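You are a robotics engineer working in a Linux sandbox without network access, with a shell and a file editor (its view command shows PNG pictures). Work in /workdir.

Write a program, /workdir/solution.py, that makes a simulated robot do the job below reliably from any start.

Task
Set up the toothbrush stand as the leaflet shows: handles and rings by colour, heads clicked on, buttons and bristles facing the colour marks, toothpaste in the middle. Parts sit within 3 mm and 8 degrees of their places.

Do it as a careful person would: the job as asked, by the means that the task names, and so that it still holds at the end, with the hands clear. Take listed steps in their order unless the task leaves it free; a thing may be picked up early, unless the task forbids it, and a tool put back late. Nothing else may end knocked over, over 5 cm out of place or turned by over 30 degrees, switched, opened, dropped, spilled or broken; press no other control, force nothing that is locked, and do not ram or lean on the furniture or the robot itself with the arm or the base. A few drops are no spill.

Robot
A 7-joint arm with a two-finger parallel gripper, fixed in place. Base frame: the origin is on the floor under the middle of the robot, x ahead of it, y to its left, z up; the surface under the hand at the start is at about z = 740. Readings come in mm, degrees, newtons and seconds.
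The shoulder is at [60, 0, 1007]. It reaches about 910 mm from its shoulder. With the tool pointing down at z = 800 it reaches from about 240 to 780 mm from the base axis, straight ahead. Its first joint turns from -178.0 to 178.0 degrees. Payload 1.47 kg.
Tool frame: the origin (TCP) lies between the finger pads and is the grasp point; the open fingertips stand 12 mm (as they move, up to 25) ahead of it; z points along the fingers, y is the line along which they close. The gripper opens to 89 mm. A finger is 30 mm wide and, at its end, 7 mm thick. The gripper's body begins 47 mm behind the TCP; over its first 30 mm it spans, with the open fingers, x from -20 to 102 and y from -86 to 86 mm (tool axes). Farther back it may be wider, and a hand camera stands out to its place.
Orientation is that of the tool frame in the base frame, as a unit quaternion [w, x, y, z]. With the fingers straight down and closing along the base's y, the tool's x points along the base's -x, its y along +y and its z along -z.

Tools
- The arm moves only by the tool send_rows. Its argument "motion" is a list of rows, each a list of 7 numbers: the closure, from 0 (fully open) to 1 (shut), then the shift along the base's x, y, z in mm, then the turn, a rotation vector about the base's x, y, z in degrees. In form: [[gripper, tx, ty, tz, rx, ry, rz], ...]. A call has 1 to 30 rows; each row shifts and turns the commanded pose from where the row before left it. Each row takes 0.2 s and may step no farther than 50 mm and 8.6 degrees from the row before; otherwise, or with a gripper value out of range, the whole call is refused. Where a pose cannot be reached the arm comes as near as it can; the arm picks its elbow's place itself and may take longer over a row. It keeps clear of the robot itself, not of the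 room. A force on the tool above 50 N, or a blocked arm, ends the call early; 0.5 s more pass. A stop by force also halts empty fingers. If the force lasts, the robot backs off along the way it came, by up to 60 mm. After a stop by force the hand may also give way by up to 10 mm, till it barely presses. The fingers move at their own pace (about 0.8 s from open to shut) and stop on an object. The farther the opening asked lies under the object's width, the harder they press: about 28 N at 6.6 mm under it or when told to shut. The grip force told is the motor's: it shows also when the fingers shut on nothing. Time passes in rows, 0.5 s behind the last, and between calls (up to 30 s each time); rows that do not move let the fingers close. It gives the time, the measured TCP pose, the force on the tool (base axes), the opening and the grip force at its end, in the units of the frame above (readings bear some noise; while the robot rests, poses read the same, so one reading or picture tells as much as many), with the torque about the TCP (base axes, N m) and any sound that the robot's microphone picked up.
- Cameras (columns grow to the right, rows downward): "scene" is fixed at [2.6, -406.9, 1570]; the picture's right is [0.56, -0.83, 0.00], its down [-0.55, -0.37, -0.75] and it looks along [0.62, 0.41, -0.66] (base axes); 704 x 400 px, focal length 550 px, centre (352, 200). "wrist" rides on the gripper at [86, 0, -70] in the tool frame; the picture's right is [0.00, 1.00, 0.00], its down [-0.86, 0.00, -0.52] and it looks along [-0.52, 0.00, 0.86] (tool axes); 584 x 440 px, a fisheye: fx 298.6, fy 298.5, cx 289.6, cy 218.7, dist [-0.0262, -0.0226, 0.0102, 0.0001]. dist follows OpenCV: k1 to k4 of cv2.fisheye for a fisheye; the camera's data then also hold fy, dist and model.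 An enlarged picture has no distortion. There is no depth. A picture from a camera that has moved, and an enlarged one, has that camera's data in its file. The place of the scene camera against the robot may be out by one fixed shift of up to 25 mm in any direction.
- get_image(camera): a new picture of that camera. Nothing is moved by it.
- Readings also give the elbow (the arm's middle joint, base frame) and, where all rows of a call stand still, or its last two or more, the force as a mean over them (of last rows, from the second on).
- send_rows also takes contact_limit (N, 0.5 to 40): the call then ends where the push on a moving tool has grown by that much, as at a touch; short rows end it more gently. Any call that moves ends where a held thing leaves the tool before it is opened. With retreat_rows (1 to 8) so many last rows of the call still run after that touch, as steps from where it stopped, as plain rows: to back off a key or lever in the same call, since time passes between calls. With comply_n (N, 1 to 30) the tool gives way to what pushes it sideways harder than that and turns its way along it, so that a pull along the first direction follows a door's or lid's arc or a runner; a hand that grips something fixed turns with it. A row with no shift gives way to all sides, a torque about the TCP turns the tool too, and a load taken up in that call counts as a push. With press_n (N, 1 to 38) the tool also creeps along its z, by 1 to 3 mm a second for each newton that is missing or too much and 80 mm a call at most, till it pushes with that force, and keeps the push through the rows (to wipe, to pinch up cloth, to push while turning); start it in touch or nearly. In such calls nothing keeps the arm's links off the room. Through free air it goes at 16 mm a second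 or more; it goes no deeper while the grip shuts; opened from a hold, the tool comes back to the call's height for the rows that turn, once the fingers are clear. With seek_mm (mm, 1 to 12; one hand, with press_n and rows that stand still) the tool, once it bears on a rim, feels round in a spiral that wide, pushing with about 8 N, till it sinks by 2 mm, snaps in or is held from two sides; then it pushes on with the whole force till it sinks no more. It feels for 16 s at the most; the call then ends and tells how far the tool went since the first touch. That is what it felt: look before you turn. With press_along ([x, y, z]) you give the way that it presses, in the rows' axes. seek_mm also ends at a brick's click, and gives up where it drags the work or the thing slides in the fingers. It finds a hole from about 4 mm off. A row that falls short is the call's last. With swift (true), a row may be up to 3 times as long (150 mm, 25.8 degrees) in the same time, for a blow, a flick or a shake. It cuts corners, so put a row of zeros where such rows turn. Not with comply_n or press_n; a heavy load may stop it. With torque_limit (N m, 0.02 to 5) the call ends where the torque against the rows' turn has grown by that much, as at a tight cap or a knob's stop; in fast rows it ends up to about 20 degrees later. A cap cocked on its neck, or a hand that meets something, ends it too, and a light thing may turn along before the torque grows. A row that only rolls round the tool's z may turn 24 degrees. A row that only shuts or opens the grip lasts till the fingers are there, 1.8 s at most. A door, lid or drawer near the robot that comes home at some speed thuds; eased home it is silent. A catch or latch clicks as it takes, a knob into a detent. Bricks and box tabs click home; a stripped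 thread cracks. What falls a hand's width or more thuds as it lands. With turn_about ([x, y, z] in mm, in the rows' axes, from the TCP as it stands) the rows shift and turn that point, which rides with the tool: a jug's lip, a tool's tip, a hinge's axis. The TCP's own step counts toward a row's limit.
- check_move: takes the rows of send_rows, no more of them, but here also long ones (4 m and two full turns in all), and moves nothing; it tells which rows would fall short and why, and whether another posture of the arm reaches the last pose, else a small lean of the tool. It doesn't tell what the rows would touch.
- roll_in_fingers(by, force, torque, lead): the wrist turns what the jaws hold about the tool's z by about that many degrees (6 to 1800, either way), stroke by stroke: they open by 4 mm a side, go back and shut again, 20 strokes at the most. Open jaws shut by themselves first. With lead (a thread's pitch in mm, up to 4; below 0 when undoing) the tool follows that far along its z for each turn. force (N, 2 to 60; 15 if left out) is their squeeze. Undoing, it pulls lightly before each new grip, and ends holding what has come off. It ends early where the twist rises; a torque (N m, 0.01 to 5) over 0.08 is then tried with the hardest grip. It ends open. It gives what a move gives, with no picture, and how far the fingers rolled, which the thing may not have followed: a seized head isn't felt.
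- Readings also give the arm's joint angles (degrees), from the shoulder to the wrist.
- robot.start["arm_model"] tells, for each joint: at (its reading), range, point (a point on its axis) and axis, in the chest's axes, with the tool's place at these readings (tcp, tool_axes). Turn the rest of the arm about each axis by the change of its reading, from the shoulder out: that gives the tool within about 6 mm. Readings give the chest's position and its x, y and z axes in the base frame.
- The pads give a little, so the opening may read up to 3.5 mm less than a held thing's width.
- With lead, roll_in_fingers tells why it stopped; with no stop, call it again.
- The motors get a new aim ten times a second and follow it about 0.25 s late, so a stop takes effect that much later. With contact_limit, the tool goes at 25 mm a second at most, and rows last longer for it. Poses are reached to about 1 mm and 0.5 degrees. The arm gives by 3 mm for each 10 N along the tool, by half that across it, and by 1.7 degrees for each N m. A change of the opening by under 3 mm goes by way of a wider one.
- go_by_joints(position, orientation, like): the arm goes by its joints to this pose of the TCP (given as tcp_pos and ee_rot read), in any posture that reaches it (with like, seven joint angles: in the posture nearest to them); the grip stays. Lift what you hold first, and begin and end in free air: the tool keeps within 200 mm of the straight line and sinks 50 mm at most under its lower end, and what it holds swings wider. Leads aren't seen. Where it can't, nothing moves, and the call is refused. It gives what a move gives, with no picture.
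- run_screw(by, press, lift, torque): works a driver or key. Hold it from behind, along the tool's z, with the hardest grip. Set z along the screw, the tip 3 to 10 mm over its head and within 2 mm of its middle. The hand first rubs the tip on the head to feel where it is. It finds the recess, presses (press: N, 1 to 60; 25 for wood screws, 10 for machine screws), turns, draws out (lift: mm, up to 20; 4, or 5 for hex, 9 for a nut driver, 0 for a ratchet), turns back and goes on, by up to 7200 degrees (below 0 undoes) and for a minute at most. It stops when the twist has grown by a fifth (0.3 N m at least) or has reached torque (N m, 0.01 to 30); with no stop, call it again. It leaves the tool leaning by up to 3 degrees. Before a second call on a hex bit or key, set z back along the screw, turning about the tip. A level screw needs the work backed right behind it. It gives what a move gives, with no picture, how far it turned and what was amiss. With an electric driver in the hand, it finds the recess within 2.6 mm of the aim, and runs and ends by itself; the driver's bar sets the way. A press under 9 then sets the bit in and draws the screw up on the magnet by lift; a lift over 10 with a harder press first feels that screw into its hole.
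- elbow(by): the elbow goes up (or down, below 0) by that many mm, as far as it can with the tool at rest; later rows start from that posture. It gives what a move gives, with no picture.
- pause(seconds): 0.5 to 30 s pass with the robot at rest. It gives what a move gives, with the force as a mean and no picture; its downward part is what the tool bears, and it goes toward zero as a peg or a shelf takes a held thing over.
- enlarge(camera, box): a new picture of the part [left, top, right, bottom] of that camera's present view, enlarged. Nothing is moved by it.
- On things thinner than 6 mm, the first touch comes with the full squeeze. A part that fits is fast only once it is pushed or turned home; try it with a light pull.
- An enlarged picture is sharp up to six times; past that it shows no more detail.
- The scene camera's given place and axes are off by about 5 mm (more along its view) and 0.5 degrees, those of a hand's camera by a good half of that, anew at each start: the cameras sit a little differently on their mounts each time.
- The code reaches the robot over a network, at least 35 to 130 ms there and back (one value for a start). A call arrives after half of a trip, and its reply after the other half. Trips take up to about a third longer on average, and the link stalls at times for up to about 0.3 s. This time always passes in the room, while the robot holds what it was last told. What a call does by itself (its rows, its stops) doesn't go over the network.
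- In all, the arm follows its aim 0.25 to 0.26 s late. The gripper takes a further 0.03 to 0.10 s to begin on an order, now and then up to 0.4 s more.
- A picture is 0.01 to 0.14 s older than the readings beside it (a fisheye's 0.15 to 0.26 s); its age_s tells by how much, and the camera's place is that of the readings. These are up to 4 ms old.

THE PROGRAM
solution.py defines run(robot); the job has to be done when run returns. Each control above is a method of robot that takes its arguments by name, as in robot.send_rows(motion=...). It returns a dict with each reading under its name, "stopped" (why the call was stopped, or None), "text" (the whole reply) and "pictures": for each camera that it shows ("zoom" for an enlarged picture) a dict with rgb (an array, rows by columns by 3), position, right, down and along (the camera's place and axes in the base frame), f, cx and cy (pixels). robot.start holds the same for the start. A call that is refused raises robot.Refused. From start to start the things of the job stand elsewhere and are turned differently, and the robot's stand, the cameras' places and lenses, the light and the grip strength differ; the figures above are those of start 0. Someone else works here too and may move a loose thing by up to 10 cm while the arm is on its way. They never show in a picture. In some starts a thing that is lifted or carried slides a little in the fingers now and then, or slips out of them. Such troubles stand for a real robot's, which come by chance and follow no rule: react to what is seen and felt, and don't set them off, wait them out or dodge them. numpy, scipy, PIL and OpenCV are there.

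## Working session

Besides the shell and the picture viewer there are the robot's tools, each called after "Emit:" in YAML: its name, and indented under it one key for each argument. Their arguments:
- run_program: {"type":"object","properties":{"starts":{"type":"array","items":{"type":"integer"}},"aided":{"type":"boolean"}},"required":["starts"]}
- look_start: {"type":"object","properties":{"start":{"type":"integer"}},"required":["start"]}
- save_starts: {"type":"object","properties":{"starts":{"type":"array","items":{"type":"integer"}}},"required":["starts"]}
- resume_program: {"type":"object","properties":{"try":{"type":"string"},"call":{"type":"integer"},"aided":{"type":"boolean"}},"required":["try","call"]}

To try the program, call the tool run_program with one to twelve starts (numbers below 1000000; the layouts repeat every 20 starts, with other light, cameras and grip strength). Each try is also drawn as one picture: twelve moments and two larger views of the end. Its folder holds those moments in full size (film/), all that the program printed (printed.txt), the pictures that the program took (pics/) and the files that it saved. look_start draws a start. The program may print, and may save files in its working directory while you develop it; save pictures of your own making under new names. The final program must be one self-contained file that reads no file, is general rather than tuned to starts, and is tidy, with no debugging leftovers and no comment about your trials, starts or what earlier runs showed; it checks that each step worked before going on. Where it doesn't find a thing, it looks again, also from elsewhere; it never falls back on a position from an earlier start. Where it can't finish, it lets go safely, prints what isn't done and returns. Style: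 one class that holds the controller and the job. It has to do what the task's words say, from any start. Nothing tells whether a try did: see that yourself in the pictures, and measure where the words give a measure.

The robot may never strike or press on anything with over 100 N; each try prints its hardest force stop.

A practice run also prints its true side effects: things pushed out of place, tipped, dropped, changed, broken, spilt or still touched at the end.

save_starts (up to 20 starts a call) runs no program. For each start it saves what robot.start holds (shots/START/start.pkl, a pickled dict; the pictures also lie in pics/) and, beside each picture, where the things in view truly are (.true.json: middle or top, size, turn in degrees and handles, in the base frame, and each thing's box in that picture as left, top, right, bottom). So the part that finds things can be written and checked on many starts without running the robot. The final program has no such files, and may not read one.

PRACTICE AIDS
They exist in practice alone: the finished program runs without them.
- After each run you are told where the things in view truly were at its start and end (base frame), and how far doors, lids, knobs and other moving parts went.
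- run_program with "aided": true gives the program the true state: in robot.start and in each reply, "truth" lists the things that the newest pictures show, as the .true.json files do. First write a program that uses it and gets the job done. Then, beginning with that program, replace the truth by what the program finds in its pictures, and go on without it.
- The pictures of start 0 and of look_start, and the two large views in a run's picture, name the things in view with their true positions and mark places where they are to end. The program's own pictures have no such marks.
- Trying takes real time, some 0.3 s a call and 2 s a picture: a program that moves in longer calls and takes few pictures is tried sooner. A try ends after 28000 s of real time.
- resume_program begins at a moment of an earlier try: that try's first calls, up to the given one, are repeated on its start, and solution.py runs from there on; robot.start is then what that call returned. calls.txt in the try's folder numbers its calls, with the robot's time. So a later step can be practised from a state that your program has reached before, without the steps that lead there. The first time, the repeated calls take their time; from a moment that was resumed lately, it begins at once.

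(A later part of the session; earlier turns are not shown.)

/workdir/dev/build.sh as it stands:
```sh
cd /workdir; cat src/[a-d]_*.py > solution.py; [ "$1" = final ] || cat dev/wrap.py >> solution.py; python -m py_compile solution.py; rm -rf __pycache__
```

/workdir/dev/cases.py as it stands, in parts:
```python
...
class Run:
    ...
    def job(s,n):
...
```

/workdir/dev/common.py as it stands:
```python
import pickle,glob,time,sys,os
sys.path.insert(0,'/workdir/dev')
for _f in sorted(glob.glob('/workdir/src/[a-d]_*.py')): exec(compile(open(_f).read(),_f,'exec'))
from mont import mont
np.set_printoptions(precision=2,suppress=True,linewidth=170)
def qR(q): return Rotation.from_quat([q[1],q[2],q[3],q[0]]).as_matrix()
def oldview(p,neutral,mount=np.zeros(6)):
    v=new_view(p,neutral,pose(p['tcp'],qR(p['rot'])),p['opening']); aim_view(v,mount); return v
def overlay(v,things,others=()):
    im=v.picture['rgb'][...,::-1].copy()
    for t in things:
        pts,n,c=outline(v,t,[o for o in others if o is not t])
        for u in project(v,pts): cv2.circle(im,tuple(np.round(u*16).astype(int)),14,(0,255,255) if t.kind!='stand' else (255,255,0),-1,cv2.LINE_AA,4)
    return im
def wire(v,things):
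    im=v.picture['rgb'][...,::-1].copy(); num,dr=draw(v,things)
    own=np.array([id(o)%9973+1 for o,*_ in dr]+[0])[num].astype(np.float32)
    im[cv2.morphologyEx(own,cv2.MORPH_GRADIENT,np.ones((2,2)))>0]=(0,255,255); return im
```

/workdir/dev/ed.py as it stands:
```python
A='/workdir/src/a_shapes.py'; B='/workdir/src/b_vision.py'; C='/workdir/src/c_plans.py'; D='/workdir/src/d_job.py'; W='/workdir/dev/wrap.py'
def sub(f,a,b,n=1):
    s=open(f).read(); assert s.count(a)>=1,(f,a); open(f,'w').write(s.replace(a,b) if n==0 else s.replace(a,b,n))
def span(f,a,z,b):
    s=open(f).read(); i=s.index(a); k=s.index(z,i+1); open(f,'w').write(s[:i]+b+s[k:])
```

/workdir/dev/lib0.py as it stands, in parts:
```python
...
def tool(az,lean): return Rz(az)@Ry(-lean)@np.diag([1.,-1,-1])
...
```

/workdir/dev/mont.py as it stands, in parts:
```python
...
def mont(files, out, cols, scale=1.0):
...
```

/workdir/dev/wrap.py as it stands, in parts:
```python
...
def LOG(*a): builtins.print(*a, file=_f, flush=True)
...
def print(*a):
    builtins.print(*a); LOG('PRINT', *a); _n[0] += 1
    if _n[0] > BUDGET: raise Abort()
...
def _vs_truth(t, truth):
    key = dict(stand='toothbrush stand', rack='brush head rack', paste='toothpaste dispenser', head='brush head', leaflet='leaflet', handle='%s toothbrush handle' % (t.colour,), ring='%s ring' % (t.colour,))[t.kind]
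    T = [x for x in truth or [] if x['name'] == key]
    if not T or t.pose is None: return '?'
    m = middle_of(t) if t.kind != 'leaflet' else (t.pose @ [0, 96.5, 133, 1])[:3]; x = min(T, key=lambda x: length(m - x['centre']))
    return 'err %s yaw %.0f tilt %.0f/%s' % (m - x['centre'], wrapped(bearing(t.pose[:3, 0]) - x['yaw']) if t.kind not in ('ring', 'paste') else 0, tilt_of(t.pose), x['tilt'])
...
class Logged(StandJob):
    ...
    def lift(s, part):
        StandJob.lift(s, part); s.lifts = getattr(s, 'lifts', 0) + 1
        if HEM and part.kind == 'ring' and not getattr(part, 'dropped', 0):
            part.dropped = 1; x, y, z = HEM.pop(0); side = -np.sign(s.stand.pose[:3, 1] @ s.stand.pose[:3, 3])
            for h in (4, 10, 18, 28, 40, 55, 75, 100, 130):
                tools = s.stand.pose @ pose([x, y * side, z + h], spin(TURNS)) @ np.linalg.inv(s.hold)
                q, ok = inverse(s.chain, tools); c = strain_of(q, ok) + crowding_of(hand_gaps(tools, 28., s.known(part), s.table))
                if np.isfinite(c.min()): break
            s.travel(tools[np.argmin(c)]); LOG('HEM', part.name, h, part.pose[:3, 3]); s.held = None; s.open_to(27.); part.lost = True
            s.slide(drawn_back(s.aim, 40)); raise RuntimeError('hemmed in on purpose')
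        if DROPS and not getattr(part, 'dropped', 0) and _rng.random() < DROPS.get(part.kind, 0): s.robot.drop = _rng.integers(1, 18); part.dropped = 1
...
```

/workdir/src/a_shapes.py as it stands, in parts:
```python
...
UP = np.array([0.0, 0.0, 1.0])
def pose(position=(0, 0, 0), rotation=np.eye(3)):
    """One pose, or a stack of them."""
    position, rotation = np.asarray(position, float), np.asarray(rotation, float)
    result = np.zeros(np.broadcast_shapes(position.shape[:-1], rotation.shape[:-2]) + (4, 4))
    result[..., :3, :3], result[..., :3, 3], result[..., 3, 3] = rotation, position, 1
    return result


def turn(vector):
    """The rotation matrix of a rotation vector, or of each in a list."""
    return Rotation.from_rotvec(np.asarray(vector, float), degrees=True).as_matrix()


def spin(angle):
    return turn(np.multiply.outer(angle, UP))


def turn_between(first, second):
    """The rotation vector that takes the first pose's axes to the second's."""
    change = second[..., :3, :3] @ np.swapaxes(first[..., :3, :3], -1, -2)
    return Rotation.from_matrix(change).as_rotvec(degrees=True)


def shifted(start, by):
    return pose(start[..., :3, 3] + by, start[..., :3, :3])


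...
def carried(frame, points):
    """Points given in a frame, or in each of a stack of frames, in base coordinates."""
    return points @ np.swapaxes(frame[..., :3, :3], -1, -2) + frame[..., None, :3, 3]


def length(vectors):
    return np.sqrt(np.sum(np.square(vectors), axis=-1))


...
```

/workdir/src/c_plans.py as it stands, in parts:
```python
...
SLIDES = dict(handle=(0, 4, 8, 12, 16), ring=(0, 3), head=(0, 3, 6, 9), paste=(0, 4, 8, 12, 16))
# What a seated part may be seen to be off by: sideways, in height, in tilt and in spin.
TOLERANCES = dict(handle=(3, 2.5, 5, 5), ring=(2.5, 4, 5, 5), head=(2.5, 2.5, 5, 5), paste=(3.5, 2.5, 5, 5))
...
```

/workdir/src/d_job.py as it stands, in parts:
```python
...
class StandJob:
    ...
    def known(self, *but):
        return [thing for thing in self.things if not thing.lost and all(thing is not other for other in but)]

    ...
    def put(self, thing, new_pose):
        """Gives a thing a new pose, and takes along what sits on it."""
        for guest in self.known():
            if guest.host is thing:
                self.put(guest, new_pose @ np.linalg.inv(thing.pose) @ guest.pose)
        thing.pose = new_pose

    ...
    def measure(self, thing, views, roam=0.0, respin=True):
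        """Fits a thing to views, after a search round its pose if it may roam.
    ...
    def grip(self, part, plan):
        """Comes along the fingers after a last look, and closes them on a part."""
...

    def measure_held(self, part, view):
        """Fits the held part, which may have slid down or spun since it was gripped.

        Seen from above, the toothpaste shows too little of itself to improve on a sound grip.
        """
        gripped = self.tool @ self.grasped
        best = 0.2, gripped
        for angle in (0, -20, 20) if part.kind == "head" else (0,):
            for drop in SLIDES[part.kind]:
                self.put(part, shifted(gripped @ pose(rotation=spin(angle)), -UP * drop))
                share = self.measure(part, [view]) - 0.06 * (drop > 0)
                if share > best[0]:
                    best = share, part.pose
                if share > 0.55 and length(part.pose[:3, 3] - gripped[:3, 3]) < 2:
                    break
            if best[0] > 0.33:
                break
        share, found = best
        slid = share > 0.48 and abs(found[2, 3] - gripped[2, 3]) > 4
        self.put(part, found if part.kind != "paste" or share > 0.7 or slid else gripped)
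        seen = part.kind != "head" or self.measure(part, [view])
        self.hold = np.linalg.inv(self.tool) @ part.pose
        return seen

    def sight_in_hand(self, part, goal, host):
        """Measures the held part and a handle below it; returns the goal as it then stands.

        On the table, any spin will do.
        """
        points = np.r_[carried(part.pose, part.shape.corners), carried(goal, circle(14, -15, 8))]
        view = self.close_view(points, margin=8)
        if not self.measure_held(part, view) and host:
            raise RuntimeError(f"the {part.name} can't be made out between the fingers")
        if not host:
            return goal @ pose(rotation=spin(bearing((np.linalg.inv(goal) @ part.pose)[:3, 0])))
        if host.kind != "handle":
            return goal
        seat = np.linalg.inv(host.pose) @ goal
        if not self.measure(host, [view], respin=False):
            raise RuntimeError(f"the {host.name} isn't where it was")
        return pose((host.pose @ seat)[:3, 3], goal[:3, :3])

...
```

```bash
cd /workdir; export OMP_NUM_THREADS=1 OPENBLAS_NUM_THREADS=1; cat > /tmp/t.py <<'E'
exec(open('/workdir/dev/cases.py').read())
ims=[]
for d,n in (('026_start44',248),('020_start42',193),('022_start69',325),('020_start41',277),('023_start49',276),('022_start63',261),('020_start59',218),('019_start54',232)):
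    r=Run(d); j,t,V,c=r.job(n); g=t.pose; T=V[0].picture['truth']
    print(d,n,'prior',_vs_truth(t,T))
    pivot=carried(j.tool,12*UP[None])[0]; res=[]
    t0=time.time()
    for pitch in (0,5,-5):
        R=turn(pitch*j.tool[:3,1]); 
        for angle in (0,-20,20):
            for drop in (0,3):
                t.pose=shifted(pose(pivot-R@pivot,R)@g@pose(rotation=spin(angle)),-UP*drop)
                s=j.measure(t,V); s2=j.measure(t,V) if s else 0
                res.append((s2,s,pitch,angle,drop,_vs_truth(t,T),t.pose))
    res.sort(key=lambda x:-x[0])
    for x in res[:4]: print('    %.2f %.2f'%x[:2],*x[2:6])
    t.pose=res[0][6]; ims.append(overlay(V[0],[t],j.known(t)))
mont(ims,'/workdir/view/a.png',4,.62)
E
timeout 500 python /tmp/t.py
```

```text
026_start44 248 prior err [ 1.46  2.31 -2.87] yaw -0 tilt 0/3
    0.45 0.40 5 -20 0 err [-0.24 -0.83 -2.48] yaw -11 tilt 6/3
    0.44 0.46 5 0 0 err [-0.42 -0.38 -1.84] yaw 1 tilt 4/3
    0.37 0.34 5 -20 3 err [ 0.37 -0.39 -2.16] yaw -7 tilt 3/3
    0.35 0.40 5 0 3 err [ 1.05 -0.04 -2.08] yaw 7 tilt 3/3
020_start42 193 prior err [-0.55 -1.65  7.34] yaw -17 tilt 1/4
    0.33 0.27 0 20 3 err [0.09 1.17 3.23] yaw -1 tilt 4/4
    0.32 0.28 0 20 0 err [1.12 1.42 5.66] yaw 1 tilt 5/4
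    0.00 0.00 0 0 0 err [-0.55 -1.65  7.34] yaw -17 tilt 1/4
    0.00 0.00 0 0 3 err [-0.55 -1.65  4.34] yaw -17 tilt 1/4
022_start69 325 prior err [ 0.7   0.75 -2.26] yaw -17 tilt 0/5
    0.71 0.64 -5 20 0 err [ 0.35 -0.61 -2.81] yaw 1 tilt 4/5
    0.68 0.56 -5 0 0 err [ 0.7   0.04 -2.57] yaw -1 tilt 6/5
    0.68 0.62 -5 20 3 err [ 0.31 -0.75 -3.  ] yaw 1 tilt 4/5
    0.28 0.26 0 20 0 err [-1.92  1.26 -4.45] yaw -3 tilt 1/5
020_start41 277 prior err [ 0.59 -0.96  0.81] yaw 11 tilt 0/5
    0.71 0.69 -5 -20 0 err [-0.14  0.91 -1.38] yaw -1 tilt 5/5
    0.70 0.70 -5 -20 3 err [-0.15  1.15 -1.65] yaw -1 tilt 5/5
    0.69 0.60 -5 0 0 err [ 0.28  0.56 -1.31] yaw 1 tilt 6/5
    0.28 0.26 5 -20 3 err [-1.09 -0.75 -3.63] yaw -2 tilt 1/5
023_start49 276 prior err [ 0.3  -1.28 -1.24] yaw 9 tilt 0/5
    0.69 0.65 -5 0 0 err [ 0.82  0.7  -2.9 ] yaw 0 tilt 6/5
    0.68 0.59 -5 -20 0 err [ 0.28  0.16 -2.43] yaw -1 tilt 6/5
    0.32 0.29 -5 0 3 err [  0.22  -1.   -10.23] yaw 5 tilt 8/5
    0.32 0.28 5 0 0 err [ 0.18 -0.77 -5.99] yaw 6 tilt 2/5
022_start63 261 prior err [ 0.13  0.4  -0.57] yaw -6 tilt 0/4
    0.73 0.71 -5 0 3 err [ 0.77 -1.53 -2.62] yaw -0 tilt 3/4
    0.73 0.72 -5 0 0 err [ 0.8  -1.23 -2.37] yaw -0 tilt 3/4
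    0.35 0.33 0 0 3 err [ 0.88  0.48 -9.1 ] yaw -3 tilt 6/4
    0.34 0.35 5 0 0 err [ 0.89  0.52 -6.57] yaw -2 tilt 2/4
020_start59 218 prior err [-0.68  0.87 -1.28] yaw -1 tilt 0/1
    0.50 0.47 5 -20 3 err [-0.91 -1.96 -2.45] yaw 1 tilt 4/1
    0.50 0.47 0 0 3 err [-1.45 -1.31 -2.06] yaw 4 tilt 2/1
    0.49 0.45 0 0 0 err [-1.2  -1.22 -1.76] yaw 4 tilt 2/1
    0.48 0.45 5 -20 0 err [-0.62 -1.81 -2.01] yaw 0 tilt 3/1
019_start54 232 prior err [-0.81  0.1  -0.35] yaw 0 tilt 1/1
    0.60 0.59 5 0 0 err [ 0.26  2.24 -1.13] yaw -1 tilt 1/1
    0.59 0.57 0 20 3 err [ 0.15  2.61 -1.6 ] yaw 1 tilt 1/1
    0.59 0.48 5 -20 3 err [-0.13  2.03 -1.15] yaw -3 tilt 2/1
    0.59 0.58 5 0 3 err [ 0.17  2.62 -1.67] yaw -1 tilt 1/1
```

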